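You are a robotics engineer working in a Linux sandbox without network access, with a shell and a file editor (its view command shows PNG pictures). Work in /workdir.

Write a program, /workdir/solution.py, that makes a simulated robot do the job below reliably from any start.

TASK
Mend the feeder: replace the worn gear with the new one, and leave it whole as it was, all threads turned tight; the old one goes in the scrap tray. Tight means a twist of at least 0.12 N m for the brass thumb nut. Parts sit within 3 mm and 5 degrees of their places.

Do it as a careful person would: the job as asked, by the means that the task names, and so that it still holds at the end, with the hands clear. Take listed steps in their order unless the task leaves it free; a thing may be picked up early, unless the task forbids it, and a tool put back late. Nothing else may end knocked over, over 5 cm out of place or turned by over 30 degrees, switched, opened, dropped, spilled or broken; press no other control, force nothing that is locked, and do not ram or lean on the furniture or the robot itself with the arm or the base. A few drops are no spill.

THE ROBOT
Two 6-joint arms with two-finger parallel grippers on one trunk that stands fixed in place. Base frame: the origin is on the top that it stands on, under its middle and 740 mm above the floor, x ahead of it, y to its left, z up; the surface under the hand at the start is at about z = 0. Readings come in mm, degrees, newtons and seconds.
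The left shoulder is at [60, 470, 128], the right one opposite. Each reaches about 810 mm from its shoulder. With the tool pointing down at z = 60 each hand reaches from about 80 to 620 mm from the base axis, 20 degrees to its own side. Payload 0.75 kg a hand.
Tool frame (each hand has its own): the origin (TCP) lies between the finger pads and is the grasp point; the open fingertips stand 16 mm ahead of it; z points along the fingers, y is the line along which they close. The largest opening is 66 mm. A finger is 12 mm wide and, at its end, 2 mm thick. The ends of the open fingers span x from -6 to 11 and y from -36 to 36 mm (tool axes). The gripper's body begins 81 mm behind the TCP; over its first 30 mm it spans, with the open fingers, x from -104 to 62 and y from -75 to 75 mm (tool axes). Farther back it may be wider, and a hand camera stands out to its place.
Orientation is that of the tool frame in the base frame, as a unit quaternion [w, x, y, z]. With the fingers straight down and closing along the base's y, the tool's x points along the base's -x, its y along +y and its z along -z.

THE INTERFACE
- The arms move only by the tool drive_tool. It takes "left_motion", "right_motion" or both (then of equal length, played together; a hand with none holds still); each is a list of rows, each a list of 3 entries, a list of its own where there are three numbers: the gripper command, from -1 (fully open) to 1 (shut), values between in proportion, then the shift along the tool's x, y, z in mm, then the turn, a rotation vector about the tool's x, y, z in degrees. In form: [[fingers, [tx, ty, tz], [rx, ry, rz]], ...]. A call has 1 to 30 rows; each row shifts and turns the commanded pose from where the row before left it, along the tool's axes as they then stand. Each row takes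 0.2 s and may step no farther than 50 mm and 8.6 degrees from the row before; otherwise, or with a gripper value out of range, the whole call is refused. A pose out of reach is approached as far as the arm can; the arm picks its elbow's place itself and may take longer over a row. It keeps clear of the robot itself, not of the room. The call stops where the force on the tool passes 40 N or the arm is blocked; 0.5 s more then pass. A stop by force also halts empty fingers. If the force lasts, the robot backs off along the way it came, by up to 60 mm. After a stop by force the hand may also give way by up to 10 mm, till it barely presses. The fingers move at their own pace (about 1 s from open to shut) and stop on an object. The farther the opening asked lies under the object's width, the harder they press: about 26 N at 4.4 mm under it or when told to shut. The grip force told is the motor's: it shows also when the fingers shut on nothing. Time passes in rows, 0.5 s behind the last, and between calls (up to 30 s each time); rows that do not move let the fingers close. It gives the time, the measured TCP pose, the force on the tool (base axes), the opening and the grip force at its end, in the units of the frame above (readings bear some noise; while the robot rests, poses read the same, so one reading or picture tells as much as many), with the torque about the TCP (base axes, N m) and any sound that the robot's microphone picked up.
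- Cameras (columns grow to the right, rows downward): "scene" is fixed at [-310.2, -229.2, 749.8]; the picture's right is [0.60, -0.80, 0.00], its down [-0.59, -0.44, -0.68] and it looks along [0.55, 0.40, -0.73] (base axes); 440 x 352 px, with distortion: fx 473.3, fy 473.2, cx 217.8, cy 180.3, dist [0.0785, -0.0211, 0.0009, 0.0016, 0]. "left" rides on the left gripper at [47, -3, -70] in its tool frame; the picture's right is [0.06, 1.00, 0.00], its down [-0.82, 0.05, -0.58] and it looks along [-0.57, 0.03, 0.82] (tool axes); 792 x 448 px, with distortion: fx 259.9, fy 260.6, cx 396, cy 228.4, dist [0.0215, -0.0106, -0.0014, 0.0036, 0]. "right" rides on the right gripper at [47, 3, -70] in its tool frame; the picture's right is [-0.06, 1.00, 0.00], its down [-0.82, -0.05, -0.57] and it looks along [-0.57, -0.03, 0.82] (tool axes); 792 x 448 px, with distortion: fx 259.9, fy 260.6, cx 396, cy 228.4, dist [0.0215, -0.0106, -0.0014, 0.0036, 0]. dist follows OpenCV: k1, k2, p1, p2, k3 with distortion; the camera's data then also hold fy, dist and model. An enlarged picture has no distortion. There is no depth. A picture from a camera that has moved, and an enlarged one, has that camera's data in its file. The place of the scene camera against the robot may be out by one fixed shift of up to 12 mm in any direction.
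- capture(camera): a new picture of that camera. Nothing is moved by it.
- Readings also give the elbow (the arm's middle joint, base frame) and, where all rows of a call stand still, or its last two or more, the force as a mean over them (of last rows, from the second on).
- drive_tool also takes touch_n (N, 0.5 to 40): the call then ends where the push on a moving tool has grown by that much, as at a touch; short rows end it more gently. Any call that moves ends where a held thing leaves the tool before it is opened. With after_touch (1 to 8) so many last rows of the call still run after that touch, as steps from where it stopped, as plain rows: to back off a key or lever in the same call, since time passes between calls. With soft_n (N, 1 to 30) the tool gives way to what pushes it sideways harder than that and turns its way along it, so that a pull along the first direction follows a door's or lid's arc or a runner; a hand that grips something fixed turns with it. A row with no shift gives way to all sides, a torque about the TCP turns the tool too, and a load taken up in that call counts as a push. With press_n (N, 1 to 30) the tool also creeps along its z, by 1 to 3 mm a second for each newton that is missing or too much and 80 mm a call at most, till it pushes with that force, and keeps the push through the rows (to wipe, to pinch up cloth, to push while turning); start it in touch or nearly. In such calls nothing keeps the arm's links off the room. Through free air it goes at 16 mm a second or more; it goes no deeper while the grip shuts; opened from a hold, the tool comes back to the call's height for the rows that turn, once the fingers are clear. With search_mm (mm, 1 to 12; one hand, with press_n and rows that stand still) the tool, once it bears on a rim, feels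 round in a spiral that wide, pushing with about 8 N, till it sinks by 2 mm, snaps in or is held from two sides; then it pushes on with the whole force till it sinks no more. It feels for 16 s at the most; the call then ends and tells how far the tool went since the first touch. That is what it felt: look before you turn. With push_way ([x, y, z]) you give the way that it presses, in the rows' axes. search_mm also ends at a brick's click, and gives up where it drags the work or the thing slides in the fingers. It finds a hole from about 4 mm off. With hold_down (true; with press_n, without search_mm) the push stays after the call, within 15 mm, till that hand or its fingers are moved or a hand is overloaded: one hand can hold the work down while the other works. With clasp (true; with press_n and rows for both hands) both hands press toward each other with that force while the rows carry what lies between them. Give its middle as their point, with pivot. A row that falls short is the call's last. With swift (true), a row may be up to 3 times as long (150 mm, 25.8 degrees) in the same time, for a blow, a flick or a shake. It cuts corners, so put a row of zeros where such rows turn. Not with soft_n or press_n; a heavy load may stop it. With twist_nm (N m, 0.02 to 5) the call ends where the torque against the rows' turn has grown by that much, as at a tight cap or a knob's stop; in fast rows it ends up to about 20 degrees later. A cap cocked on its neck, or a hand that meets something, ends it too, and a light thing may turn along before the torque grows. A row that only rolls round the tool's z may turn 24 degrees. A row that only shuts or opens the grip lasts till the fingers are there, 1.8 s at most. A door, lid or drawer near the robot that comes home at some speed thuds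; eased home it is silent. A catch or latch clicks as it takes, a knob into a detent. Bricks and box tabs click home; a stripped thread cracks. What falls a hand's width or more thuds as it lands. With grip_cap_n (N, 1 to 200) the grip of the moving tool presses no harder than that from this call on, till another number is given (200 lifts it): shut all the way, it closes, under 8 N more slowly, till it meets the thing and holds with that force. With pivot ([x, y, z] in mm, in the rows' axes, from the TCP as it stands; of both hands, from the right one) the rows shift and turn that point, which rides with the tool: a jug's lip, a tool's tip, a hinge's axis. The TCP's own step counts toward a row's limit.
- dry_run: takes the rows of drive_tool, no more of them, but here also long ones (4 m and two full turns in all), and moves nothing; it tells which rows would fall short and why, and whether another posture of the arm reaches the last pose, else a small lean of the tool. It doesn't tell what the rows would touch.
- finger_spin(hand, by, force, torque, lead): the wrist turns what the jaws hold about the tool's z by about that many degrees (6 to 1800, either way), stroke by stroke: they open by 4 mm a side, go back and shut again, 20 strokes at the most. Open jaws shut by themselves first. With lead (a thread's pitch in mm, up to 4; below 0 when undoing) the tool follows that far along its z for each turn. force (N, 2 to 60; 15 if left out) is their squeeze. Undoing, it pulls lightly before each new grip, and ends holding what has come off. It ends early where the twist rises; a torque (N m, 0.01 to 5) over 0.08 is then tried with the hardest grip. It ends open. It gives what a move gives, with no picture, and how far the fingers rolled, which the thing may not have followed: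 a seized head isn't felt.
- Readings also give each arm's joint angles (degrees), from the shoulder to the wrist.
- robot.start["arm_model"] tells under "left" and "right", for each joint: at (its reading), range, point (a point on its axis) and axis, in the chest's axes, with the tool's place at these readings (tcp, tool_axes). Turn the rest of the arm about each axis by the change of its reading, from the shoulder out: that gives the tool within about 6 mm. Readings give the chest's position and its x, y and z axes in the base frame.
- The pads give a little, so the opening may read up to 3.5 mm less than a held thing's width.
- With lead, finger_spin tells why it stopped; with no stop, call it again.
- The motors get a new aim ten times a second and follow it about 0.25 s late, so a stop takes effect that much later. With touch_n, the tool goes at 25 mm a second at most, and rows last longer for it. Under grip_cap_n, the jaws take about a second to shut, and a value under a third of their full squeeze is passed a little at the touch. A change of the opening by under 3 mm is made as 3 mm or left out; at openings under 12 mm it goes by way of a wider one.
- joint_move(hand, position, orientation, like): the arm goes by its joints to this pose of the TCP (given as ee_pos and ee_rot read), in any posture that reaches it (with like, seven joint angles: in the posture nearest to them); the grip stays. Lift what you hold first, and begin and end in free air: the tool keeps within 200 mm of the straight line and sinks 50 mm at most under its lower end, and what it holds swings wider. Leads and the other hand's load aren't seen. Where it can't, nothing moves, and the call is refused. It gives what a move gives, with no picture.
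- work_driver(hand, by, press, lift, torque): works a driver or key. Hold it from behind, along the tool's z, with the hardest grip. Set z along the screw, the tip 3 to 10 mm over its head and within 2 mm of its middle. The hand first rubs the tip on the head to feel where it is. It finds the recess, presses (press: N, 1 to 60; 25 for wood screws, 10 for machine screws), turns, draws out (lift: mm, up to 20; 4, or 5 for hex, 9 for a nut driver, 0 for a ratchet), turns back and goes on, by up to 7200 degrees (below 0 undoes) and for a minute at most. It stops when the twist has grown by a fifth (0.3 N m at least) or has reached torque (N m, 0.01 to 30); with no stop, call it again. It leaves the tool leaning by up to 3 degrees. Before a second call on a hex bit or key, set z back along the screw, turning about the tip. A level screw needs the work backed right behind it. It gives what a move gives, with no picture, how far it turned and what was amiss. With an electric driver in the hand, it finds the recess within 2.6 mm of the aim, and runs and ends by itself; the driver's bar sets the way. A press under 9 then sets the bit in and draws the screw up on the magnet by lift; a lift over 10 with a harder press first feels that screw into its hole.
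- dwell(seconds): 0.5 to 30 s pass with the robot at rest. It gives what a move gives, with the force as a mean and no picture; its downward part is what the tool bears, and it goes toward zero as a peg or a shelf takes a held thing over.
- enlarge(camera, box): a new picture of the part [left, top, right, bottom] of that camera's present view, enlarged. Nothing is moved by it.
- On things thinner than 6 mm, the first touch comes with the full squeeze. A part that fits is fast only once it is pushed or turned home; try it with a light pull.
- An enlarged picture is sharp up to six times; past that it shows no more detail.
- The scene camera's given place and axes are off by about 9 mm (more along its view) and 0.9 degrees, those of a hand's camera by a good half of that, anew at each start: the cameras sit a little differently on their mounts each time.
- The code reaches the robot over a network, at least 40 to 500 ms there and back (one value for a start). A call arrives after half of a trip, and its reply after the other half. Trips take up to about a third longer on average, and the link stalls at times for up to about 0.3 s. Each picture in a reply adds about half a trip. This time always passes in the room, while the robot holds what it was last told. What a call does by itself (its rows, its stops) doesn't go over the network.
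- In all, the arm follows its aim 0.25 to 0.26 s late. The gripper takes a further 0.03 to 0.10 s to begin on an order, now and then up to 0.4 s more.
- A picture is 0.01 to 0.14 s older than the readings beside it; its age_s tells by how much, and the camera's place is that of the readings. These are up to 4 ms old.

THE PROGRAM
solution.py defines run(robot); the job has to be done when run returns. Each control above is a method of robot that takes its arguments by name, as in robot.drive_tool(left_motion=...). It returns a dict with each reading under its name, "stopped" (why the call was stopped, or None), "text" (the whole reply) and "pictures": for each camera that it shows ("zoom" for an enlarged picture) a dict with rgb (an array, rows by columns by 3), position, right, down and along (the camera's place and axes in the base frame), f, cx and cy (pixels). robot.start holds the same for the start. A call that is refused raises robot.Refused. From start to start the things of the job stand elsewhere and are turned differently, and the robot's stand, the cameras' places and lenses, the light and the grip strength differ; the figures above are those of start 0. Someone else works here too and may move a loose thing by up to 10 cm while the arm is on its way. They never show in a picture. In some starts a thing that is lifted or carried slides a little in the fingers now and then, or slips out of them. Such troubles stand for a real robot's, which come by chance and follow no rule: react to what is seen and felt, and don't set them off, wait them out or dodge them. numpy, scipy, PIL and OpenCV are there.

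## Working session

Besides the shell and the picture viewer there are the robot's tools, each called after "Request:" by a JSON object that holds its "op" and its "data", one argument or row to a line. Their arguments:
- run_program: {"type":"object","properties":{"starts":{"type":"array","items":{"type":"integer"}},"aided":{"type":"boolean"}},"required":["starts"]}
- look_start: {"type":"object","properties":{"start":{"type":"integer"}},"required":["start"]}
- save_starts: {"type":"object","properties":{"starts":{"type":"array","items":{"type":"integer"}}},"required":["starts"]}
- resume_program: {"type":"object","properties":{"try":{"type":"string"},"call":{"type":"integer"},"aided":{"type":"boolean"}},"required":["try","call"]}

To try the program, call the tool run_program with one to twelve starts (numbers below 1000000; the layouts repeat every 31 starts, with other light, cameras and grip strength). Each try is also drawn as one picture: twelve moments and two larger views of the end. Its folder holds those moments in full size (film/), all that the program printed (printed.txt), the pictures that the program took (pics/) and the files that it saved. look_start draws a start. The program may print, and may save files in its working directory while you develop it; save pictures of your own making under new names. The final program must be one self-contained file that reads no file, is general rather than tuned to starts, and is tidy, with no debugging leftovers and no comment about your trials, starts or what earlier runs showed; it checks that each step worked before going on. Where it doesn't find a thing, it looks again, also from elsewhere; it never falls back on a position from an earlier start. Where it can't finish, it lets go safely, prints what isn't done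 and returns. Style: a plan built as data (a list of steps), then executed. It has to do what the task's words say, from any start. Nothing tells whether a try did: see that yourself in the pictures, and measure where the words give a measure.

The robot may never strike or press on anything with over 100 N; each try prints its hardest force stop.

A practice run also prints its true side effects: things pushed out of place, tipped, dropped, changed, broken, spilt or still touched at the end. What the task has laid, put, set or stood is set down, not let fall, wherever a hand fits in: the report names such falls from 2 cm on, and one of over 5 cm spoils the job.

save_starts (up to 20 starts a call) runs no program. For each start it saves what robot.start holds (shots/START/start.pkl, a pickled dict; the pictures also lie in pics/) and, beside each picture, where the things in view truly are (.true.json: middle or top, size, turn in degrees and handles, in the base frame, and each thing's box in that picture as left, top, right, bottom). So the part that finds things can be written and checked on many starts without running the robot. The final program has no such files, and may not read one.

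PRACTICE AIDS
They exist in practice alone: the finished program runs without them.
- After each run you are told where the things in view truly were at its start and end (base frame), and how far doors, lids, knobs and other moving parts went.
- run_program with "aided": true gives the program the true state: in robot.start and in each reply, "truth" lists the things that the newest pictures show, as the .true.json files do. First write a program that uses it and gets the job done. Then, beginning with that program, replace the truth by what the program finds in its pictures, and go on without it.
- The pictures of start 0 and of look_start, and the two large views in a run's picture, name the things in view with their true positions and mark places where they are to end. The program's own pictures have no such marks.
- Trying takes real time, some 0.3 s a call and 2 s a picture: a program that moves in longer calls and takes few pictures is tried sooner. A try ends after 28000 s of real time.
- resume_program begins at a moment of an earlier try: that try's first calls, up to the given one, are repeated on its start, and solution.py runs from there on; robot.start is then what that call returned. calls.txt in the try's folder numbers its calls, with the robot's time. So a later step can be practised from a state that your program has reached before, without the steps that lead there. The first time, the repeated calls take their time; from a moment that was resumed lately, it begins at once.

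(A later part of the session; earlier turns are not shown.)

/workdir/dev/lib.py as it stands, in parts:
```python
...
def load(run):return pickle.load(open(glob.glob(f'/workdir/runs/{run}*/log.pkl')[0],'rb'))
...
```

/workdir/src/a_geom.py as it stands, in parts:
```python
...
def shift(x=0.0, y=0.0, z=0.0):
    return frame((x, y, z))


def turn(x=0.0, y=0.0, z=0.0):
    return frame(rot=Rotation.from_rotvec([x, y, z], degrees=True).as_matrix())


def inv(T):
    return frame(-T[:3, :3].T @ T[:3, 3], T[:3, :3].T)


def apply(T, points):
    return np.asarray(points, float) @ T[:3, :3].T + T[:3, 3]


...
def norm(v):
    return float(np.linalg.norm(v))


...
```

```bash
cd /workdir; cat src/c_view.py src/d_arm.py src/e_see.py
```

```text
# ---------------------------------------------------------------- fitting shapes to pictures

def tone(rgb):
    """Brightness and two colour contrasts, whose differences hardly depend on the light."""
    log = np.log(np.asarray(rgb, np.float32) + 14)
    return np.stack([log.mean(-1) * 0.6, log[..., 0] - log[..., 1], log[..., 1] - log[..., 2]], -1)


def expected_steps():
    """For each inner and outer material, the ways in which the tone may step across their edge."""
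    steps = np.zeros((len(MATERIALS), len(MATERIALS), 4, 3), np.float32)
    for i, inner in enumerate(COLOURS.values()):
        for k, outer in enumerate(COLOURS.values()):
            ways = [unit(tone(b) - tone(a)) for a in inner for b in outer] if i != k else [(1, 0, 0), (-1, 0, 0)]
            steps[i, k] = (ways * 4)[:4]
    return steps


STEPS = expected_steps()


class View:
    """A picture without distortion. Poses of things in it are given in the camera's frame."""

    def __init__(self, picture):
        self.rgb = picture["rgb"]
        self.f, self.centre = picture["f"], np.array([picture["cx"], picture["cy"]])
        if picture.get("dist") is not None:
            cx, cy = self.centre
            lens = np.array([[self.f, 0, cx], [0, picture["fy"], cy], [0, 0, 1]])
            ideal = np.array([[self.f, 0, cx], [0, self.f, cy], [0, 0, 1]])
            self.rgb = cv2.undistort(self.rgb, lens, np.array(picture["dist"], float), None, ideal)
        axes = np.array([picture["right"], picture["down"], picture["along"]]).T
        self.pose = frame(picture["position"], Rotation.from_matrix(axes).as_matrix())
        self.size = np.array(self.rgb.shape[1::-1])
        self.smooth = cv2.GaussianBlur(self.rgb.astype(np.float32), (0, 0), 0.9)

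    def project(self, points):
        return self.f * points[..., :2] / np.maximum(points[..., 2:], 1.0) + self.centre

    def rays(self, pixels):
        flat = (np.asarray(pixels, float) - self.centre) / self.f
        return np.concatenate([flat, np.ones_like(flat[..., :1])], -1)

    def inside(self, pixels, margin=0):
        return ((pixels >= margin) & (pixels <= self.size - 1 - margin)).all(-1)

    def colours(self, pixels):
        pixels = np.asarray(pixels, np.float32)
        return cv2.remap(self.smooth, pixels[..., 0], pixels[..., 1], cv2.INTER_LINEAR, None, cv2.BORDER_REPLICATE)

    def cast(self, pixels, things):
        """Depth and material of what the (shape, pose) pairs show at these pixels."""
        rays = self.rays(pixels)
        depth, material = np.full(len(rays), np.inf), np.zeros(len(rays), int)
        for shape, pose in things:
            d, m = shape.hit(inv(pose)[:3, 3], rays @ pose[:3, :3])
            material[d < depth] = m[d < depth]
            depth = np.minimum(d, depth)
        return depth, material

    def outline(self, shape, pose, others=()):
        """The shape's edge points that should show, each with its normal, tone steps and weight."""
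        sight = unit(inv(pose)[:3, 3] - shape.points)
        facing0, facing1 = (sight * shape.n0).sum(1), (sight * shape.n1).sum(1)
        contour = (facing0 * facing1 < 0) & (shape.kind != 2)
        crease = (shape.kind == 1) & (facing0 > 0.1) & (facing1 > 0.1)
        keep = np.flatnonzero(contour | crease | ((shape.kind == 2) & (facing1 > 0.3)))
        outward = unit(np.cross(shape.tangents[keep], sight[keep]))
        away = shape.n0[keep] + contour[keep, None] * shape.n1[keep]
        outward *= np.sign((outward * away).sum(1))[:, None]
        points = shape.points[keep] + outward * shape.rounding[keep, None]
        seen = apply(pose, points)
        pixels = self.project(seen)
        ahead = unit(self.project(apply(pose, points + 0.1 * shape.tangents[keep])) - pixels)
        normals = ahead[:, ::-1] * [1, -1]
        normals *= np.sign(((self.project(apply(pose, points + 0.1 * outward)) - pixels) * normals).sum(1))[:, None]
        gap = np.maximum(2.5, 0.45 * self.f / seen[:, 2:] * (0.8 + shape.rounding[keep, None] / 2))
        depth, material = self.cast(np.vstack([pixels - gap * normals, pixels + gap * normals]),
                                    [(shape, pose), *others])
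        (inner_depth, outer_depth), (inner, outer) = np.split(depth, 2), np.split(material, 2)
        own, line = shape.material[keep], contour[keep]
        good = self.inside(pixels, 5) & (seen[:, 2] > 10) & (inner == own) & (inner_depth > seen[:, 2] - 6)
        good &= np.where(line, (outer != own) & (outer_depth > seen[:, 2] - 0.5), outer == own)
        outer = np.where(shape.kind[keep] == 2, MATERIALS.index("hole"), outer)
        slant = np.sqrt(1 - (shape.tangents[keep] * sight[keep]).sum(1) ** 2)
        weights = shape.weight[keep] * slant * np.where(crease[keep], 0.5, 1.0)
        return points[good], normals[good], STEPS[own[good], outer[good]], weights[good], keep[good]

    def find_edges(self, pixels, normals, steps, reach):
        """Offset along each normal of the likeliest edge within reach, and how clear it is (0 to 1)."""
        n = int(np.ceil(reach)) + 4
        offsets = np.arange(-n, n + 1)
        line = pixels[:, None] + offsets[None, :, None] * normals[:, None]
        side = 1.5 * (normals[:, ::-1] * [1, -1])[:, None]
        profile = (self.colours(line - side) + self.colours(line) + self.colours(line + side)) / 3
        tones = tone(profile)
        change = tones[:, 2:] - tones[:, :-2]
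        size = np.linalg.norm(change, axis=-1) + 1e-6
        along = np.einsum("nkc,nwc->nkw", change, steps).max(-1).clip(0)
        score = along * along / size
        peak = np.zeros(score.shape, bool)
        peak[:, 3:-3] = ((score >= np.roll(score, 1, 1)) & (score >= np.roll(score, -1, 1)))[:, 3:-3]
        merit = peak * score / (score + 0.12) * np.exp(-0.5 * (offsets[1:-1] / reach) ** 2)
        rows, best = np.arange(len(pixels)), merit.argmax(1).clip(3, 2 * n - 5)
        window = profile[rows[:, None], best[:, None] + np.arange(-2, 5)]
        rise = np.einsum("nkc,nc->nk", np.diff(window, axis=1), unit(window[:, 5] - window[:, 1])).clip(0)
        rise = (rise - 0.3 * rise.max(1, keepdims=True)).clip(0) + 1e-6
        found = offsets[best + 1] + rise @ np.arange(-2.5, 3) / rise.sum(1)
        return found, (peak[rows, best] * (score[rows, best] - 0.015) / 0.05).clip(0, 1)

    def fit(self, shape, pose, spread, others=(), reaches=(12, 8, 5, 3, 2.5), prior=None, about=np.eye(4)):
        """Refine a pose to the edges; spread says how far off it may be along and about the axes of "about".

        Returns the pose, the share of the outline that lies on edges, and the pose's covariance."""
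        prior = pose if prior is None else prior
        carry = np.kron(np.eye(2), about[:3, :3].T)
        carry[:3, 3:] = np.radians(about[:3, :3].T @ np.cross(np.eye(3), about[:3, 3]).T)
        stiffness = carry.T @ np.diag(1 / np.asarray(spread, float) ** 2) @ carry
        share, information = 0.0, stiffness
        for reach in reaches:
            points, normals, steps, weights, _ = self.outline(shape, pose, others)
            if len(points) < 8:
                return pose, 0.0, np.linalg.inv(stiffness)
            pixels = self.project(apply(pose, points))
            found, clear = self.find_edges(pixels, normals, steps, reach)
            targets = pixels + found[:, None] * normals
            for width in np.geomspace(reach * 0.6, max(0.7, reach * 0.2), 5):
                seen = apply(pose, points)
                misses = ((targets - self.project(seen)) * normals).sum(1)
                pull = np.c_[normals, -(normals * seen[:, :2]).sum(1) / seen[:, 2]] * self.f / seen[:, 2:]
                pull = pull @ pose[:3, :3]
                jacobian = np.c_[pull, np.radians(np.cross(points, pull))]
                trust = weights * clear / (1 + (misses / width) ** 2) ** 2 / (2.5 * width) ** 2
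                information = jacobian.T @ (jacobian * trust[:, None]) + stiffness
                gradient = jacobian.T @ (trust * misses) + stiffness @ twist(inv(pose) @ prior)
                pose = pose @ untwist(np.linalg.solve(information, gradient))
            share = float((weights * (clear > 0.3) * (np.abs(misses) < 1.5)).sum() / weights.sum())
        return pose, share, np.linalg.inv(information)

    def sweep(self, shape, poses, reach, others=(), cell=3):
        """Try each pose at all shifts in the picture up to reach; gives (score, pose), best first."""
        tones = cv2.GaussianBlur(tone(self.smooth), (0, 0), 0.6 * cell)[::cell, ::cell]
        n = int(reach / cell) + 1
        slopes = [np.pad(np.gradient(tones, axis=a), ((n, n + 1), (n, n + 1), (0, 0))) for a in (1, 0)]
        maps, results = {}, []
        for pose in poses:
            points, normals, steps, weights, _ = self.outline(shape, pose, others)
            if len(points) < 8:
                continue
            stride = max(1, len(points) // 150)
            cells = np.round(self.project(apply(pose, points)) / cell).astype(int)
            sectors = np.round(np.arctan2(normals[:, 1], normals[:, 0]) * 8 / np.pi).astype(int) % 16
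            votes = np.zeros((2 * n + 1, 2 * n + 1), np.float32)
            for (u, v), sector, ways, weight in zip(*(a[::stride] for a in (cells, sectors, steps, weights))):
                key = sector, ways.tobytes()
                if key not in maps:
                    c, s = np.float32([np.cos(sector * np.pi / 8), np.sin(sector * np.pi / 8)])
                    across = ((c * slopes[0] + s * slopes[1]) @ ways.T).max(-1)
                    lengthwise = np.linalg.norm(c * slopes[1] - s * slopes[0], axis=-1)
                    maps[key] = ((across - 0.7 * lengthwise) / 0.1).clip(0, 1)
                votes += weight * maps[key][v:v + 2 * n + 1, u:u + 2 * n + 1]
            v, u = np.unravel_index(votes.argmax(), votes.shape)
            middle = apply(pose, points).mean(0)
            moved = self.rays(self.project(middle) + cell * (np.array([u, v]) - n)) * middle[2]
            results.append((votes[v, u] / weights[::stride].sum(), shift(*(moved - middle)) @ pose))
        return sorted(results, key=lambda r: -r[0])

    def locate(self, shape, guesses, slack, spread, others=(), about=np.eye(4), keep=2):
        """The best fit from guesses that may be off by slack (mm) across the line of sight."""
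        scale = self.f / apply(guesses[0], shape.corners.mean(0))[2]
        cell = int(np.clip(scale * shape.size / 70, 2, 6))
        starts = [pose for _, pose in self.sweep(shape, guesses, slack * scale, others, cell)[:keep]]
        reaches = [*np.geomspace(4 * cell, 3, 4), 2.5]
        fits = [self.fit(shape, pose, spread, others, reaches, about=about) for pose in starts or guesses[:1]]
        return max(fits, key=lambda fit: fit[1])


# ---------------------------------------------------------------- one arm

JOINTS = [0, 1, 3, 4, 5, 6]          # the readings list a seventh joint that does not move
WIDEST = 66.0
FINGERTIP = 16.1
FULL_GRIP = 200


class Trouble(Exception):
    """A step did not work out."""


class Dropped(Trouble):
    """What a hand held has left it."""


class Arm:
    """Kinematics and closed-loop motion. Poses are the tool's true ones, as far as the camera has told."""

    def __init__(self, robot, side):
        self.robot, self.side = robot, side
        self.sign = 1 if side == "left" else -1
        model = robot.start["arm_model"][side]
        self.zero, self.limits, self.pivots, self.axes = (
            np.array(model[key], float)[JOINTS] for key in ("at", "range", "point", "axis"))
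        self.axes = unit(self.axes)
        self.limits = self.limits + [4, -4]
        self.limits[2, 0] += 24                                          # the elbow stays bent
        self.chest = shift(*robot.start["chest position"])
        tool = Rotation.from_matrix(np.array(model["tool_axes"]).T).as_matrix()
        self.tool = frame(robot.start[side + "_ee_pos"] - self.chest[:3, 3], tool)
        self.shoulder = apply(self.chest, self.pivots[1])
        self.lens = View(robot.start["pictures"][side])
        self.camera = inv(self.chest @ self.tool) @ self.lens.pose       # in the tool's frame
        self.bias = np.zeros(6)                                          # true minus read joint angles
        self.bias_spread = np.array([1.0, 1.0, 1.5, 2.5, 2.5, 1.5])
        self.play = np.array([0.1, 0.6, 0.4, 0.15, 0.15, 0.15])          # half width of the friction's dead band
        self.slack = np.zeros(6)                                         # where the aim lies in that band
        self.asked, self.held = WIDEST, None
        self.read(robot.start)
        self.aim = self.joints.copy()

    def forward(self, joints):
        """The tool's pose at these joint angles, and its motion (mm, degrees) per degree of each."""
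        T, axes, pivots = self.chest, [], []
        turns = Rotation.from_rotvec(self.axes * (joints - self.zero)[:, None], degrees=True).as_matrix()
        for axis, pivot, R in zip(self.axes, self.pivots, turns):
            axes.append(T[:3, :3] @ axis)
            pivots.append(apply(T, pivot))
            T = T @ frame(pivot - R @ pivot, R)
        T, axes = T @ self.tool, np.array(axes)
        return T, np.vstack([np.radians(np.cross(axes, T[:3, 3] - pivots)).T, axes.T])

    @staticmethod
    def gap(goal, pose):
        return np.r_[goal[:3, 3] - pose[:3, 3], rotvec(goal @ inv(pose))]

    def inverse(self, goal, joints):
        """Joint angles near the given ones that reach the goal, or None."""
        for _ in range(30):
            pose, jacobian = self.forward(joints)
            step = np.linalg.lstsq(jacobian, self.gap(goal, pose), rcond=None)[0]
            joints = joints + step * min(1, 25 / (np.abs(step[:5]).max() + 1e-9))
            if np.abs(step).max() < 1e-2:
                return joints
        return None

    def posture(self, goal):
        """Joint angles within their ranges that reach the goal with the elbow up, or None."""
        way = goal[:3, 3] - self.shoulder
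        joints = np.array([np.degrees(np.arctan2(-self.sign * way[1], way[0])), 15, 85, 0, 80, 0])
        joints[5] = -self.sign * heading(inv(self.forward(joints)[0]) @ goal)
        joints = self.inverse(goal, joints)
        if joints is None:
            return None
        joints[5] = wrap(joints[5])
        inside = (joints - self.bias > self.limits[:, 0]) & (joints - self.bias < self.limits[:, 1])
        return joints if inside.all() else None

    def read(self, reply):
        w, x, y, z = reply[self.side + "_ee_rot"]
        told = frame(reply[self.side + "_ee_pos"], Rotation.from_quat([x, y, z, w]).as_matrix())
        joints = np.array(reply[self.side + "_joint angles"])[JOINTS]
        pose, jacobian = self.forward(joints)
        self.joints = joints + np.linalg.lstsq(np.vstack([jacobian, np.eye(6)]),
                                               np.r_[self.gap(told, pose), np.zeros(6)], rcond=None)[0]
        self.opening = reply[self.side + "_grip_width"]
        self.push = reply[self.side + "_force"][2]
        self.torque = reply[self.side + "_wrist_torque"][2]

    @property
    def pose(self):
        return self.forward(self.joints + self.bias)[0]

    @property
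    def eye(self):
        return self.pose @ self.camera

    def send(self, steps, aim, **options):
        """Play rows that end at this aim. Returns why the robot stopped early, if it did."""
        rows = [[1 - 2 * self.asked / WIDEST, step[:3], step[3:]] for step in np.round(steps, 4).tolist()]
        joints = self.joints
        reply = self.robot.drive_tool(**{self.side + "_motion": rows}, **options)
        self.read(reply)
        self.slack = np.clip(self.slack + (aim - self.aim) - (self.joints - joints), -self.play, self.play)
        self.aim = aim.copy()
        if reply["stopped"]:
            DEBUG("    STOPPED", reply["stopped"], self.pose[:3, 3])
            self.aim, self.slack = self.joints.copy(), np.zeros(6)
        if self.held and self.opening < self.held.pinch - 3:
            raise Dropped(f"the {self.held.name} slipped out of the fingers")
        return reply["stopped"]

    def drive(self, aims, **options):
        """Play joint aims, one a row where a row can go that far."""
        path, steps = [self.aim], []
        for aim in aims:
            last = path[-1]
            whole = twist(inv(self.forward(last)[0]) @ self.forward(aim)[0])
            count = int(max(norm(whole[:3]) / 48, norm(whole[3:]) / 8.3)) + 1
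            path += [last + (aim - last) * (k + 1) / count for k in range(count)]
        poses = [self.forward(aim)[0] for aim in path]
        steps = [twist(inv(a) @ b) for a, b in zip(poses, poses[1:])]
        for first in range(0, len(steps), 30):
            stopped = self.send(steps[first:first + 30], path[min(first + 30, len(steps))], **options)
            if stopped:
                return stopped
        return None

    def follow(self, path, **options):
        """Drive along read joint angles; each aim leads its joint by the friction's dead band."""
        aims, slack, previous = [], self.slack, self.joints
        for joints in path:
            change = joints - previous
            slack = slack + (np.sign(change) * self.play - slack) * (np.abs(change) / 0.12).clip(0, 1)
            aims.append(joints + (self.aim - self.joints) + (slack - self.slack))
            previous = joints
        return self.drive(aims, **options)

    def line(self, goals, speed):
        """Read joint angles along straight ways through the goals, at up to speed mm a row."""
        joints, path = self.joints + self.bias, []
        for goal in goals:
            begin, final = self.forward(joints)[0], self.inverse(goal, joints)
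            if final is None:
                raise Trouble("a place is out of reach")
            way, spin = goal[:3, 3] - begin[:3, 3], rotvec(inv(begin) @ goal)
            if abs(final[5]) > 180:
                spin = spin - 360 * unit(spin)
            count = int(np.ceil(max(norm(way) / speed, norm(spin) / 7.5, 1)))
            for k in np.arange(1, count + 1) / count:
                joints = self.inverse(shift(*(k * way)) @ begin @ turn(*(k * spin)), joints)
                if joints is None:
                    raise Trouble("a place is out of reach")
                path.append(joints - self.bias)
        return path

    def move(self, *goals, speed=30.0):
        if self.follow(self.line(goals, speed)):
            raise Trouble(f"the {self.side} arm met something on its way")

    def rise(self, height, speed=6.0):
        self.move(shift(z=height) @ self.pose, speed=speed)

    def lower(self, floor, force=5.0, step=2.0):
        """Go down until something bears the hand with that force, or the TCP is at floor. True at a touch."""
        free, short = None, 0.0
        while self.pose[2, 3] > floor:
            height = self.pose[2, 3]
            if self.follow(self.line([shift(z=-step) @ self.pose], step)):
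                return True
            sunk = height - self.pose[2, 3]
            short = max(0.0, short + step - sunk) if sunk < step / 2 else 0.0
            free = min(self.push, 6.0) if free is None else free
            DEBUG("    lower", self.pose[:3, 3], self.push)
            if (short > 0 and self.push > max(free, 2.0) + force) or self.push > free + 3 * force or short > 14:
                return True
        return False

    def ease(self):
        """Take back the push that lies beyond the joints' friction."""
        jacobian = self.forward(self.aim)[1]
        back = np.clip((self.push - 4) / 3, 0, 5)
        self.drive([self.aim + np.linalg.lstsq(jacobian, [0, 0, back, 0, 0, 0], rcond=None)[0]])

    def settle(self, goal, point=(0, 0, 12), across=0.8, along=2.0, tilt=1.0, tries=10):
        """Nudge the tool until its point is at the goal's; small errors are left to the light joints."""
        start = self.aim - self.joints
        for attempt in range(tries + 1):
            pose, jacobian = self.forward(self.joints + self.bias)
            miss = self.gap(goal @ shift(*point), pose @ shift(*point))
            good = norm(miss[:2]) < across and abs(miss[2]) < along and norm(miss[3:]) < tilt
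            blocked = (np.abs(self.aim - self.joints - start) > 2 * self.play + 1.0).any()
            if good or blocked or attempt == tries:
                DEBUG("    settle", attempt, "blocked" * int(blocked), miss) if not good else 0
                return miss
            jacobian[:3] += np.radians(np.cross(jacobian[3:].T, pose[:3, :3] @ point)).T
            care = np.array([4 / across, 4 / across, 1.5 / along, 1 / tilt, 1 / tilt, 2 / tilt])
            effort = np.diag([0.5, 4, 2, 1, 0.5, 0.5])
            for frozen in ([1, 2], [1], []):
                free = [j for j in range(6) if j not in frozen]
                step = np.zeros(6)
                step[free] = np.linalg.lstsq(np.vstack([jacobian * care[:, None], 0.3 * effort])[:, free],
                                             np.r_[miss * care, np.zeros(6)], rcond=None)[0]
                left = miss - jacobian @ step
                if abs(left[2]) < 0.8 * along and norm(left[3:]) < 0.7 * tilt:
                    break
            self.follow([self.joints + step] * 2)

    def roll(self, degrees, step=24.0, **options):
        """Turn the wrist alone, clockwise as seen from behind the tool."""
        count = int(np.ceil(abs(degrees) / step))
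        for rows in np.array_split(np.full(count, degrees / count), (count + 29) // 30):
            aim = self.aim - [0, 0, 0, 0, 0, self.sign * rows.sum()]
            stopped = self.send([[0, 0, 0, 0, 0, angle] for angle in rows], aim, **options)
            if stopped:
                return stopped
        return None

    def grip(self, opening, force=FULL_GRIP):
        """Open or shut the fingers and wait until they stand still."""
        self.asked, self.held = opening, None
        self.drive([self.aim], grip_cap_n=force)

    def measure_play(self):
        """Rock the joints to and fro in free air to find their dead bands."""
        middle, swing, lags = self.aim.copy(), np.array([1.0, 2.0, -2.0, 1.5, 1.5, 1.5]), []
        for way in (1, -1, 1, -1, 1):
            self.drive([self.aim + (middle + way * swing - self.aim) * k / 3 for k in (1, 2, 3, 3)])
            lags.append(way * np.sign(swing) * (self.aim - self.joints))
        self.play = np.clip(0.9 * np.mean(lags[1:], 0), 0.05, [0.3, 1.2, 0.9, 0.4, 0.4, 0.3])
        self.slack = np.sign(swing) * self.play
        DEBUG("play", self.play)


# ---------------------------------------------------------------- the things and how the hands see them

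class Thing:
    """place is "feeder", "table", "hand" or "tray"; pose is in the base frame, or the tool's while held."""

    def __init__(self, name, shape, seat=None):
        self.name, self.shape, self.seat = name, shape, seat
        self.place, self.pose = "table", None


def joined(shape_poses):
    solids = [Solid(MATERIALS[s.material], apply(T, s.low), apply(T, s.high), s.rounding, s.weight, s.crease, s.foot)
              for shape, T in shape_poses for s in shape.solids]
    return Shape(solids, spacing=1.5)


def level(pose, z):
    return shift(pose[0, 3], pose[1, 3], z) @ turn(z=heading(pose))


def zoom_on(arm, points, margin):
    """An enlarged picture that shows these points of the camera's frame."""
    lens = arm.lens
    pixels = lens.project(points)
    low, high = np.clip(pixels.min(0) - margin, 0, lens.size), np.clip(pixels.max(0) + margin, 0, lens.size)
    half = lens.size / 2 * np.clip(((high - low) / lens.size).max(), 1 / 6, 0.98)
    middle = np.clip((low + high) / 2, half, lens.size - half)
    box = np.r_[middle - half, middle + half].round().astype(int).tolist()
    return View(arm.robot.enlarge(camera=arm.side, box=box)["pictures"]["zoom"])


def in_hand(arm):
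    """The fingers and what they hold, as (shape, pose) in the camera's frame."""
    tool = inv(arm.camera)
    return [(finger_shape(arm.opening), tool)] + ([(arm.held.shape, tool @ arm.held.pose)] if arm.held else [])


def calibrate_camera(arm):
    """Find where the camera sits on the hand from the outline of the open fingers."""
    fingers, given = finger_shape(arm.opening), inv(arm.camera)
    view = zoom_on(arm, apply(given, [[0, -45, 16], [0, 45, 16], [0, 0, -20]]), 35)
    guess = view.sweep(fingers, [shift(z=d) @ given for d in range(-18, 19, 3)], 120)[0][1]
    tool, share, _ = view.fit(fingers, guess, [5, 5, 5, 0.3, 0.3, 0.3], prior=given)
    DEBUG("calib", share, twist(inv(tool) @ given))
    if share > 0.6:
        arm.camera = inv(tool)
    return share > 0.6


def learn_bias(arm, seen, covariance, z):
    """A thing that stands level at height z tells how the joints' readings are off."""
    pose = arm.eye @ seen
    tool, jacobian = arm.forward(arm.joints + arm.bias)
    jacobian[:3] += np.radians(np.cross(jacobian[3:].T, pose[:3, 3] - tool[:3, 3])).T
    miss, rows = Arm.gap(level(pose, z), pose)[2:5], jacobian[2:5]
    axes = np.kron(np.eye(2), pose[:3, :3])
    noise = (axes @ covariance @ axes.T)[2:5, 2:5]
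    spread = np.diag(arm.bias_spread ** 2)
    arm.bias = arm.bias + spread @ rows.T @ np.linalg.solve(rows @ spread @ rows.T + noise, miss)
    arm.bias_spread = np.array([0.3, 0.3, 0.4, 0.5, 0.5, 0.3])
```

```bash
cd /workdir; cat dev/lib.py dev/xh.py dev/x2.py dev/build.py dev/mont.py; ls runs/014_start2 runs/016_start2; head -c 3000 runs/016_start2/printed.txt
```

```text
import glob,pickle,sys,json,time
sys.path.insert(0,'/workdir/dev')
for f in sorted(glob.glob('/workdir/src/[a-z]_*.py')): exec(compile(open(f).read(),f,'exec'))
from mont import mont
np.set_printoptions(precision=2,suppress=True,linewidth=200)
def draw(v,things,scale=2,gamma=0.7,hide=(),crop=True):
    im=(255*(v.rgb/255.)**gamma).astype(np.uint8)[:,:,::-1]
    im=cv2.resize(im,None,fx=scale,fy=scale,interpolation=cv2.INTER_CUBIC);allp=[]
    for i,(s,T) in enumerate(things):
        p,n,st,w,k=v.outline(s,T,[t for j,t in enumerate(things) if j!=i]+list(hide))
        if len(p)==0:continue
        px=v.project(apply(T,p));o,c=v.find_edges(px,n,st,2.5);allp.append(px)
        for q,oo,cc in zip(px,o,c):
            col=(0,255,0) if cc>.3 and abs(oo)<1.5 else (255,0,255)
            cv2.circle(im,tuple(np.round(((q+.5)*scale-.5)*4).astype(int)),4,col,-1,cv2.LINE_AA,2)
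    if crop and allp:
        a=np.vstack(allp);lo=np.maximum(0,(a.min(0)-25)*scale).astype(int);hi=((a.max(0)+25)*scale).astype(int)
        im=im[lo[1]:hi[1],lo[0]:hi[0]]
    return im
def ortho(v,T,z,ext=(-60,60,-50,50),s=8):
    xs=np.arange(ext[0],ext[1],1/s);ys=np.arange(ext[3],ext[2],-1/s)
    X,Y=np.meshgrid(xs,ys);px=v.project(apply(T,np.stack([X,Y,X*0+z],-1))).astype(np.float32)
    im=cv2.remap(v.rgb,px[...,0],px[...,1],cv2.INTER_CUBIC)
    im=(255*(im/255.)**0.7).astype(np.uint8)[:,:,::-1].copy()
    for x in range(int(np.ceil(ext[0]/5))*5,ext[1],5):
        for y in range(int(np.ceil(ext[2]/5))*5,ext[3],5):
            cv2.circle(im,(int((x-ext[0])*s),int((ext[3]-y)*s)),1 if (x%10 or y%10) else 2,(255,0,255),-1)
        if x%10==0:cv2.putText(im,str(x),(int((x-ext[0])*s)-8,12),0,.4,(0,255,255),1)
    for y in range(int(np.ceil(ext[2]/10))*10,ext[3],10):cv2.putText(im,str(y),(0,int((ext[3]-y)*s)+4),0,.4,(0,255,255),1)
    return im
class V(View):
    def __init__(s,e):
        s.rgb=cv2.imdecode(e['rgb'],1);s.f=e['f'];s.centre=e['c'];s.size=np.array(s.rgb.shape[1::-1]);s.smooth=cv2.GaussianBlur(s.rgb.astype(np.float32),(0,0),0.9)
def load(run):return pickle.load(open(glob.glob(f'/workdir/runs/{run}*/log.pkl')[0],'rb'))
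def sheet(ims,cols,h,out='/workdir/tmp/m.png'):
    fs=[]
    for i,im in enumerate(ims):cv2.imwrite(f'/workdir/tmp/d{i}.png',im);fs.append(f'/workdir/tmp/d{i}.png')
    mont(fs,out,cols,h)
import pickle,time
np.set_printoptions(precision=2,suppress=True,linewidth=200)
LOG=[]
def keep(arm,v,tag,**k):
    LOG.append(dict(tag=tag,h=arm.side,rgb=cv2.imencode('.png',v.rgb)[1],f=v.f,c=v.centre,cam=arm.camera,pose=arm.pose,w=arm.opening,**k))
top=lambda p,z,yaw=0:shift(p[0],p[1],z)@turn(z=yaw)@DOWN
def tail(r):
    return ' | '.join(l for l in r['text'].split('\n') if not l.startswith(('left_','right_','chest','clock','left joints','right joints')))[:400]
def st(a,tag=''):
    r=a.reply;print('  ',tag,'t',r['clock'],'w',a.opening,r[a.side+'_grip_force'],'p',a.pose[:3,3],'q',a.joints,'lag',a.aim-a.joints,'F',r[a.side+'_force'],r[a.side+'_wrist_torque'],tail(r))
class X:
    def __init__(s,robot):
        if robot.start['clock']>1:
            now=robot.start;robot.start=pickle.load(open('/workdir/shots/2/start.pkl','rb'));resumed=True
        else:resumed=False
        s.robot=robot;s.L=Arm(robot,'left');s.R=Arm(robot,'right')
        if resumed:
            for a in(s.L,s.R):a.read(now);a.aim=a.joints.copy();a.asked=a.opening if now[a.side+'_grip_force']<3 else 0
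            s.L.camera=pickle.load(open('/workdir/runs/014_start2/log.pkl','rb'))[0]['cam'];s.L.bias=np.array([0,-.13,-.35,.9,-.8,0]);s.L.play=np.array([.12,.72,.45,.2,.25,.15])
        f=[t for t in robot.capture(camera='scene')['truth']+robot.capture(camera='left')['truth']+robot.start.get('truth',[]) if t['name']=='filament feeder'][0];s.F=shift(*f['centre'][:2],0)@turn(z=f['yaw'])
        s.parts={'n1':(NUT,shift(35,0,86)),'n2':(NUT,shift(-35,0,86)),'c':(COVER,shift(z=80)),'l':(LEVER,shift(20,20,58)),'g':(GEAR,shift(z=58))}
    def look(s,a,coarse=False,tag='f',extra=[],show=True):
        T=inv(a.eye)@s.F;whole=joined([(FEEDER,np.eye(4))]+list(s.parts.values()))
        v=zoom_on(a,apply(T,whole.corners),25 if coarse else 8);hand=in_hand(a)+extra
        T1=T
        if coarse:T1=v.sweep(whole,[T@turn(z=y) for y in(-6,-3,0,3,6)],80,hand)[0][1]
        T2,sh,C=v.fit(whole,T1,[6,6,6,3,3,3],hand,reaches=(16,12,8,5,3,3))
        assert sh>.4,sh
        learn_bias(a,T2,C,0);F=a.eye@T2
        if show:print('look',tag,'%.2f'%sh,twist(inv(T)@T2),'F',F[:2,3],'%.1f'%heading(F))
        s.F=level(F,0)
        keep(a,v,tag,T=T2,parts=list(s.parts));return v,T2
    def part(s,a,shape,rel,tag,spread=[2,2,3,2,2,2],show=True):
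        """rel: pose in the feeder frame"""
        TF=inv(a.eye)@s.F;T=TF@rel;v=zoom_on(a,apply(T,shape.corners),12);o=[(finger_shape(a.opening),inv(a.camera))]
        if shape is NUT:
            T,sh,_=v.fit(ROUGH_NUT,T,spread,o,reaches=(30,20,12,8,5))
            T2,sh,_=max((v.fit(NUT,T@turn(z=y),[1,1,2,1,1,4],o,reaches=(5,3,2.5)) for y in(-5,0,5)),key=lambda r:r[1])
        else:T2,sh,C=v.fit(shape,T,spread,o,reaches=(30,20,12,8,5,3,3))
        if show:print('part',tag,'%.2f'%sh,'inF',twist(inv(TF)@T2),'inTool',twist(a.camera@T2@DOWN))
        keep(a,v,tag,T=T2)
        return inv(TF)@T2
    def truth(s,*names,cam='left'):
        print([(t['name'],t['centre'],t['yaw'],t['tilt']) for t in s.robot.capture(camera=cam)['truth'] if any(n in t['name'] for n in names) and 'centre' in t])
def unscrew(x,a,key,sx,y0,span=200):
    n=lambda:apply(x.F,[sx,0,0])
    a.grip(32)
    a.move(top(n(),150,y0));x.look(a,True)
    a.move(top(n(),123,y0),speed=8);a.settle(top(n(),123,y0),along=3,across=1.2);x.look(a)
    a.move(top(n(),110,y0),speed=5);a.settle(top(n(),109,y0))
    del x.parts[key];N=shift(sx,0,86);zs=[]
    for i in range(22):
        x.look(a,show=False);N=x.part(a,NUT,N,'nut',show=False);zs.append(N[2,3])
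        T=inv(x.F)@a.pose;print('stroke',i,'t',a.reply['clock'],'nut',twist(N)[:5],'tool',apply(T,[0,0,14])-[sx,0,0],'lag',a.aim-a.joints)
        if N[2,3]>93 or (i>4 and N[2,3]>89 and N[2,3]-zs[-4]<.5):break
        a.settle(top(n(),N[2,3]+(23.5 if i<3 else 22.5),y0),across=1.2,along=2)
        a.grip(0);a.roll(-span);w=a.opening;x.truth('nut') if i%4==3 else 0
        a.grip(30);a.roll(span)
    a.settle(top(n(),N[2,3]+22.5,y0),across=1.2,along=2);a.grip(0);st(a,'final')
    a.move(shift(z=8)@a.pose,speed=2);st(a,'pull');x.look(a);x.truth('nut','feeder')
    a.move(shift(z=40)@a.pose,speed=10)
def inspect(x,a,b,tag,drop=25):
    P=np.array([150,20,200.]);a.move(top(P,200,0))
    for i,(yaw,pitch) in enumerate(((0,50),(-60,57),(60,57),(-90,50))):
        a.move(top(P,200,yaw-90))
        R=turn(z=90)@turn(y=-pitch)@DOWN;c=P-[0,0,drop]
        ax=R[:3,:3]@[-.57,0,.82];b.move(shift(*(c-110*ax))@R)
        v=zoom_on(b,apply(inv(b.eye),[c+[0,0,25],c-[0,0,25],c+[45*(tag in'cl'),0,0],c-[45*(tag in'cl'),0,0]]),10);keep(b,v,'side '+tag)
    b.move(shift(200,-300,260)@DOWN)
def park(x,a,xy,yaw,z):
    a.move(top(xy,170,yaw),top(xy,z+12,yaw));st(a,'above')
    a.lower(30);st(a,'down')
    a.grip(45);a.move(shift(z=40)@a.pose,speed=10)
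    v=zoom_on(a,apply(inv(a.eye),[[*xy,10]]),90);keep(a,v,'parked')
    a.move(top(xy,170,yaw))
def tour(x,a,tag):
    a.grip(66)
    for yaw,z in((-130,135),(-60,125),(0,135),(60,125),(110,140)):
        a.move(top(x.F[:3,3],z+10,yaw)@shift(-25));x.look(a,True,tag,show=False)
def take(x,a,key,G,w):
    shape,seat=x.parts[key];g=lambda:x.F@seat@G
    a.grip(w);a.move(shift(z=60)@g());x.look(a,True);a.move(shift(z=25)@g(),speed=10);a.settle(shift(z=25)@g(),along=3,across=1.2);x.look(a)
    a.move(g(),speed=5);a.settle(g(),across=1);x.look(a,tag='pre '+key);a.grip(0);st(a,'grip '+key);x.look(a,tag='grip '+key)
    del x.parts[key]
    a.move(shift(z=10)@a.pose,speed=3);st(a,'lift');x.look(a,tag='lift '+key)
    a.move(shift(z=20)@a.pose,speed=4);st(a,'lift');x.look(a,tag='lift '+key);x.truth('feeder','gear','lever')
    assert a.opening>5
    a.move(shift(z=40)@a.pose,speed=10)
def run(robot):
  try:
    x=X(robot);a=x.L;b=x.R
    del x.parts['n1'],x.parts['n2'];n=lambda:apply(x.F,[-35,0,0])
    for i in range(4):
        x.look(a,i==0);a.settle(top(n(),113+i/2,-110),across=1.2,along=2)
        a.grip(0);a.roll(-180);a.grip(30);a.roll(180)
    a.settle(top(n(),114,-110),across=1.2,along=2);a.grip(0);st(a,'final')
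    a.move(shift(z=8)@a.pose,speed=2);st(a,'pull');x.look(a);N=x.part(a,NUT,inv(x.F)@a.pose@shift(z=22.5)@DOWN,'nut');x.truth('nut','feeder')
    assert N[2,3]>94
    a.move(shift(z=40)@a.pose,speed=10);park(x,a,(240,190),0,22.5)
    tour(x,a,'cover')
    take(x,a,'c',shift(2,0,23)@DOWN,30);inspect(x,a,b,'c');park(x,a,(260,260),0,23)
    tour(x,a,'lever')
    take(x,a,'l',shift(0,-3,29)@turn(z=90)@DOWN,24);inspect(x,a,b,'l');park(x,a,(260,340),0,29)
    tour(x,a,'gear')
    take(x,a,'g',shift(0,0,22)@turn(z=90)@DOWN,26);inspect(x,a,b,'g');park(x,a,(330,200),90,22)
    tour(x,a,'bare')
  finally:
    pickle.dump(LOG,open('log.pkl','wb'))
import glob,sys
parts=sorted(glob.glob('/workdir/src/*.py'))
s=''.join(open(f).read() for f in parts)
for extra in sys.argv[1:]:s+='\n\n'+open(extra).read()
open('/workdir/solution.py','w').write(s)
import sys,cv2,numpy as np
def mont(files,out,cols=3,h=440):
    ims=[]
    for f in files:
        im=cv2.imread(f) if isinstance(f,str) else f
        im=cv2.resize(im,(int(im.shape[1]*h/im.shape[0]),h),interpolation=cv2.INTER_AREA if im.shape[0]>h else cv2.INTER_CUBIC)
        if isinstance(f,str): cv2.putText(im,f.split('/')[-1][:-4],(4,16),0,0.5,(0,255,255),1)
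        ims.append(im)
    rows=[np.hstack(ims[i:i+cols]) for i in range(0,len(ims),cols)]
    W=max(r.shape[1] for r in rows)
    cv2.imwrite(out,np.vstack([np.pad(r,((0,0),(0,W-r.shape[1]),(0,0))) for r in rows]))
if __name__=='__main__':
    mont(sys.argv[4:],sys.argv[1],int(sys.argv[2]),int(sys.argv[3]))
runs/014_start2:
calls.txt
film
film.png
log.pkl
pics
printed.txt
solution.py

runs/016_start2:
calls.txt
film
film.png
log.pkl
pics
printed.txt
solution.py
look f 0.80 [ 2.47 -1.51 -0.05  0.71  1.3   0.44] F [165.15 -17.2 ] -59.5
    settle 2  [ 0.21 -0.23  1.34  0.04  0.05  0.06]
look f 0.78 [-0.41 -0.42 -0.12 -0.03  0.12 -0.32] F [164.93 -17.42] -59.8
    settle 4  [-0.06  1.08  1.45  0.12 -0.    0.13]
look f 0.77 [-0.34 -0.42  0.07 -0.11  0.14  0.35] F [165.07 -17.47] -59.5
    settle 1  [ 0.6   0.69 -0.04 -0.08 -0.01  0.15]
look f 0.78 [ 1.01 -0.65 -0.18 -0.15 -0.52  0.97] F [164.85 -16.45] -58.6
    settle 0  [ 0.71  0.34 -0.78 -0.46  0.14  0.17]
    settle 2  [ 0.63 -0.1   1.28 -0.24 -0.29  0.24]
   final t 379.1 w 23.3 32.8 p [146.02  13.48 112.62] q [ 79.2   23.39  80.15  -0.68  79.25 -30.99] lag [-0.15  0.14  0.53 -0.39 -0.25  0.71] F [-1.0, -0.8, 4.3] [-0.04, 0.01, 0.0] 
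   pull t 380.6 w 23.3 32.9 p [146.6   14.29 116.56] q [ 79.2   23.37  79.4   -0.89  80.45 -30.7 ] lag [-0.15 -1.03 -0.45 -0.19  0.05  0.43] F [-1.1, 0.2, -6.0] [-0.25, -0.03, 0.0] 
look f 0.78 [ 2.38 -0.67 -0.83  0.07 -1.98 -0.09] F [160.37  -9.86] -58.5
part nut 0.85 inF [-35.26   0.94  96.62  -0.6    1.43 -55.45] inTool [-0.38  0.06 21.78 -0.69 -0.57  4.24]
[('filament feeder', [164.0, -7.0, 46.0], -58.0, 0), ('feeder cover', [165.0, -7.0, 89.0], -58.0, 0), ('brass thumb nut', [147.0, 24.0, 103.0], 127.0, 0), ('brass thumb nut', [232.0, 135.0, 7.0], -52.0, 0), ('feeder leaflet', [396.0, -93.0, 133.0], -84.0, 0)]
   above t 388.2 w 23.3 32.9 p [242.63 189.45  35.33] q [ 56.88   7.39 120.99  -1.44  52.08  56.86] lag [ 0.17  0.46  0.43 -0.43 -0.16  0.98] F [2.2, -1.6, 3.0] [0.18, 0.11, -0.02] 
    lower [243.3  188.06  28.43] [ 0.17  0.24  0.81 -0.42 -0.45  0.96] [1.3, -2.2, 3.7]
    lower [243.06 188.36  26.31] [ 0.09  0.47  0.98 -0.43 -0.47  0.86] [1.6, -2.5, 11.2]
    lower [243.17 188.37  26.33] [ 0.03  0.84  1.2  -0.4  -0.74  0.78] [1.4, -1.3, 18.7]
    lower [243.2  188.27  24.95] [ 0.    1.17  1.11 -0.36 -0.36  0.84] [1.7, -1.2, 20.5]
    lower [243.23 188.27  24.44] [ 0.06  1.61  1.07 -0.56 -0.1   1.19] [-2.6, 4.1, 21.3]
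   down t 395.5 w 23.3 33.0 p [243.23 188.27  24.44] q [ 56.83   8.63 121.89  -1.26  49.34  56.59] lag [ 0.06  1.61  1.07 -0.56 -0.1   1.19] F [-2.6, 4.1, 21.3] [-0.02, -0.09, -0.05] 
look f 0.89 [-1.63  0.11  0.6   0.14  0.9   0.08] F [166.07  -9.55] -58.6
    settle 2  [ 0.65 -0.66  0.92 -0.39 -0.23 -0.12]
look f 0.82 [ 0.32 -0.26 -0.09 -0.05  0.27 -0.04] F [167.06 -11.19] -58.7
    settle 0  [ 0.7  -0.58  1.72 -0.01 -0.01  0.1 ]
look pre c 0.83 [ 0.04 -0.17  0.25  0.15  0.04 -0.03] F [166.42 -11.98] -58.7
   grip c t 448.7 w 21.4 33.1 p [163.64 -14.4  101.97] q [77.82 29.66 72.02 -0.17 79.47 18.82] lag [-0.51  0.67  0.17 -0.24  0.07  0.32] F [-0.5, -2.0, 6.9] [0.16, 0.03, 0.04] 
look grip c 0.86 [-0.11  0.07  0.31  0.23 -0.11  0.  ] F [165.11 -12.01] -58.6
   lift t 450.7 w 12.8 32.9 p [166.1  -12.42 107.02] q [77.41 29.61 71.06 -0.21 81.09 18.49] lag [-0.1  -1.11 -0.55 -0.2   0.12  0.7 ] F [1.2, -1.4, -5.3] [-0.26, -0.1, -0.01] 
look lift c 0.69 [ 0.07  0.1  -0.21  0.03 -0.17  0.09] F [164.61 -
```

View /workdir/start0/pics/000_scene.png

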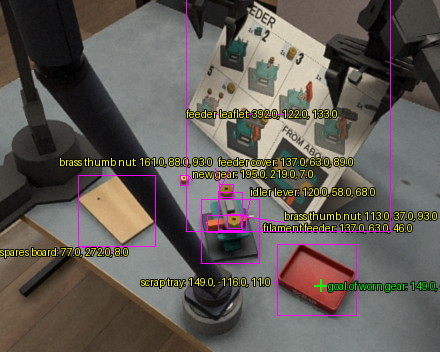

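View /workdir/start0/pics/000_right.png

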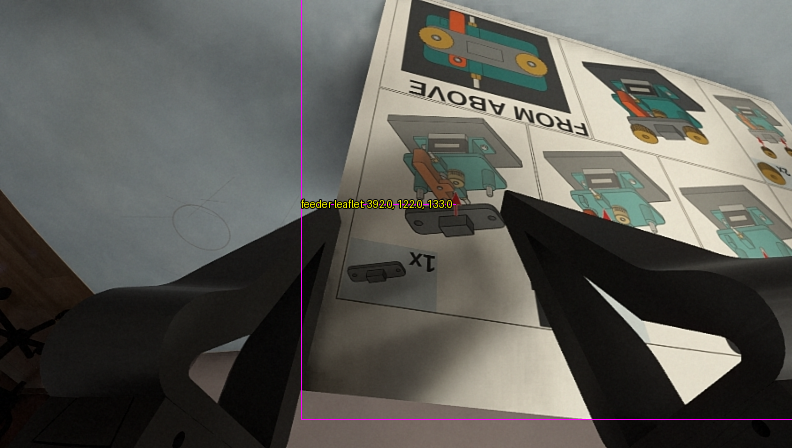

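```bash
cd /workdir; cat > dev/an16.py <<'E'
from lib import *
def truth(s):
    d={}
    for f in glob.glob(f'/workdir/shots/{s}/pics/*.true.json'):
        j=json.load(open(f));j=j if isinstance(j,list) else j.get('things',j)
        for t in j:d.setdefault(t['name'],t)
    return d
if __name__=='__main__':
  print(truth(0)['feeder leaflet']);print(truth(0)['scrap tray'])
  for s in range(31):
    d=truth(s);g=lambda n:(np.array(d[n].get('centre',d[n].get('top')))[:2].round().astype(int).tolist(),int(d[n].get('yaw',0))) if n in d else None
    f=d['filament feeder'];F=shift(*f['centre'][:2])@turn(z=f['yaw']);st=apply(F,[[35,0,0],[-35,0,0]])[:,:2]
    l=d.get('feeder leaflet');ld=None
    if l:
        L=shift(*l['centre'][:2])@turn(z=l['yaw']);ld=np.abs(apply(inv(L),np.c_[st,[0,0]])[:,1]).min().round()
    print(s,'F',g('filament feeder'),'mast',np.linalg.norm(st,axis=1).min().round(),'leaf',ld,g('feeder leaflet'),'gear',g('new gear'),'tray',g('scrap tray'),'board',g('spares board'),'reach',[int(np.linalg.norm(st-[60,y],axis=1).max()) for y in(470,-470)])
E
python3 dev/an16.py; python3 dev/mont.py tmp/m.png 4 352 shots/{3,6,7,12,17,23,27,29}/pics/*scene.png; ls runs/005_start14/pics
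```

```text
{'name': 'feeder leaflet', 'centre': [392.0, 122.0, 133.0], 'size': [420.0, 193.0, 265.0], 'yaw': -108.0, 'tilt': 0, 'foot_top_z': [0.0, 265.0], 'box': [186, -1, 390, 231]}
{'name': 'scrap tray', 'top': [149.0, -116.0, 4.0], 'size': [100.0, 80.0], 'yaw': -88.0}
0 F ([137, 63], -133) mast 119.0 leaf 209.0 ([392, 122], -108) gear ([195, 219], -144) tray ([149, -116], -88) board ([77, 272], -100) reach [435, 567]
1 F ([132, -17], -110) mast 130.0 leaf 179.0 ([322, 67], -89) gear ([99, 177], -93) tray ([40, -172], -102) board ([82, 224], -64) reach [523, 493]
2 F ([161, -2], -58) mast 145.0 leaf 209.0 ([396, -93], -84) gear ([136, 284], 71) tray ([177, -254], -76) board ([94, 239], -59) reach [515, 504]
3 F ([214, 43], -59) mast 209.0 leaf 177.0 ([415, 98], -94) gear ([121, 252], -144) tray ([132, -117], -70) board ([157, 272], -118) reach [488, 559]
4 F ([181, 58], -91) mast 182.0 leaf 186.0 ([370, 30], -88) gear ([153, 305], 96) tray ([120, -111], -72) board ([53, 221], -98) reach [462, 575]
5 F ([158, 22], -63) mast 152.0 leaf 173.0 ([375, 157], -99) gear ([71, 311], 65) tray ([129, -185], -77) board ([119, 231], -103) reach [492, 529]
6 F ([190, 70], -162) mast 168.0 leaf 171.0 ([395, 31], -89) gear ([157, 228], -54) tray ([125, -131], -70) board ([141, 267], -112) reach [422, 574]
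7 F ([144, -11], 106) mast 136.0 leaf None None gear ([132, -181], 99) tray ([43, 197], 65) board ([95, -223], 110) reach [523, 498]
8 F ([169, -20], 135) mast 144.0 leaf None None gear ([74, -184], -79) tray ([22, 164], 115) board ([38, -225], 66) reach [531, 482]
9 F ([140, 45], 52) mast 120.0 leaf None None gear ([50, -155], 154) tray ([73, 203], 93) board None reach [456, 552]
10 F ([217, 39], -107) mast 207.0 leaf 207.0 ([422, 171], -82) gear ([153, 242], 98) tray ([123, -131], -83) board ([92, 232], -78) reach [487, 567]
11 F ([161, 48], -22) mast 142.0 leaf 234.0 ([409, 133], -74) gear ([172, 332], 104) tray ([133, -155], -94) board ([135, 265], -72) reach [455, 535]
12 F ([209, 31], -63) mast 203.0 leaf 173.0 ([396, 133], -89) gear ([138, 230], 102) tray ([167, -121], -71) board ([154, 252], -126) reach [498, 548]
13 F ([130, -53], -13) mast 106.0 leaf 231.0 ([393, -27], -86) gear ([195, 209], 23) tray ([157, -241], -105) board None reach [540, 426]
14 F ([229, 40], -75) mast 232.0 leaf 172.0 ([412, 64], -92) gear ([92, 264], -122) tray ([143, -154], -51) board ([166, 222], -69) reach [496, 566]
15 F ([123, 21], 65) mast 109.0 leaf None None gear ([98, -160], -1) tray ([18, 196], 100) board None reach [483, 528]
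16 F ([141, -54], -130) mast 143.0 leaf 248.0 ([423, -38], -110) gear ([193, 275], -64) tray ([136, -244], -110) board ([151, 233], -82) reach [553, 454]
17 F ([209, -55], 122) mast 192.0 leaf None None gear ([142, -254], -51) tray ([132, 168], 59) board ([172, -288], 99) reach [579, 463]
18 F ([200, 104], -147) mast 191.0 leaf 184.0 ([423, 178], -98) gear ([121, 287], -143) tray ([184, -128], -84) board ([161, 301], -60) reach [400, 616]
19 F ([155, -37], -88) mast 154.0 leaf 217.0 ([370, 12], -86) gear ([70, 239], -67) tray ([189, -236], -80) board ([109, 240], -102) reach [550, 477]
20 F ([158, 38], -80) mast 164.0 leaf 246.0 ([405, 161], -88) gear ([105, 214], -99) tray ([130, -152], -63) board ([183, 264], -108) reach [477, 550]
21 F ([184, 25], -127) mast 163.0 leaf 197.0 ([397, -32], -94) gear ([154, 332], 107) tray ([195, -128], -95) board ([109, 203], -80) reach [484, 542]
22 F ([117, 7], 97) mast 120.0 leaf None None gear ([41, -201], 173) tray ([11, 152], 65) board ([38, -235], 56) reach [501, 514]
23 F ([211, 14], -93) mast 210.0 leaf 188.0 ([409, 65], -97) gear ([79, 273], -111) tray ([192, -247], -121) board ([153, 244], -112) reach [513, 540]
24 F ([130, -21], 51) mast 118.0 leaf None None gear ([46, -248], 102) tray ([-1, 200], 77) board ([95, -219], 101) reach [520, 485]
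25 F ([143, -53], 114) mast 130.0 leaf None None gear ([119, -238], -80) tray ([63, 140], 105) board ([84, -231], 74) reach [563, 454]
26 F ([139, 38], 114) mast 143.0 leaf None None gear ([10, -208], 49) tray ([2, 200], 66) board None reach [473, 543]
27 F ([226, 68], -71) mast 237.0 leaf 183.0 ([424, 96], -93) gear ([155, 321], 159) tray ([123, -139], -116) board ([155, 288], -125) reach [469, 591]
28 F ([135, -25], 126) mast 114.0 leaf None None gear ([102, -168], -164) tray ([16, 193], 77) board ([126, -229], 74) reach [531, 476]
29 F ([222, 121], -103) mast 231.0 leaf 194.0 ([422, 128], -96) gear ([165, 236], 12) tray ([170, -75], -78) board ([189, 319], -67) reach [412, 647]
30 F ([183, -72], -103) mast 195.0 leaf 209.0 ([402, -66], -87) gear ([134, 273], -66) tray ([122, -228], -53) board ([137, 196], -69) reach [587, 451]
000_left.json
000_left.png
000_right.json
000_right.png
000_scene.json
000_scene.png
001_zoom.json
001_zoom.png
002_zoom.json
002_zoom.png
```

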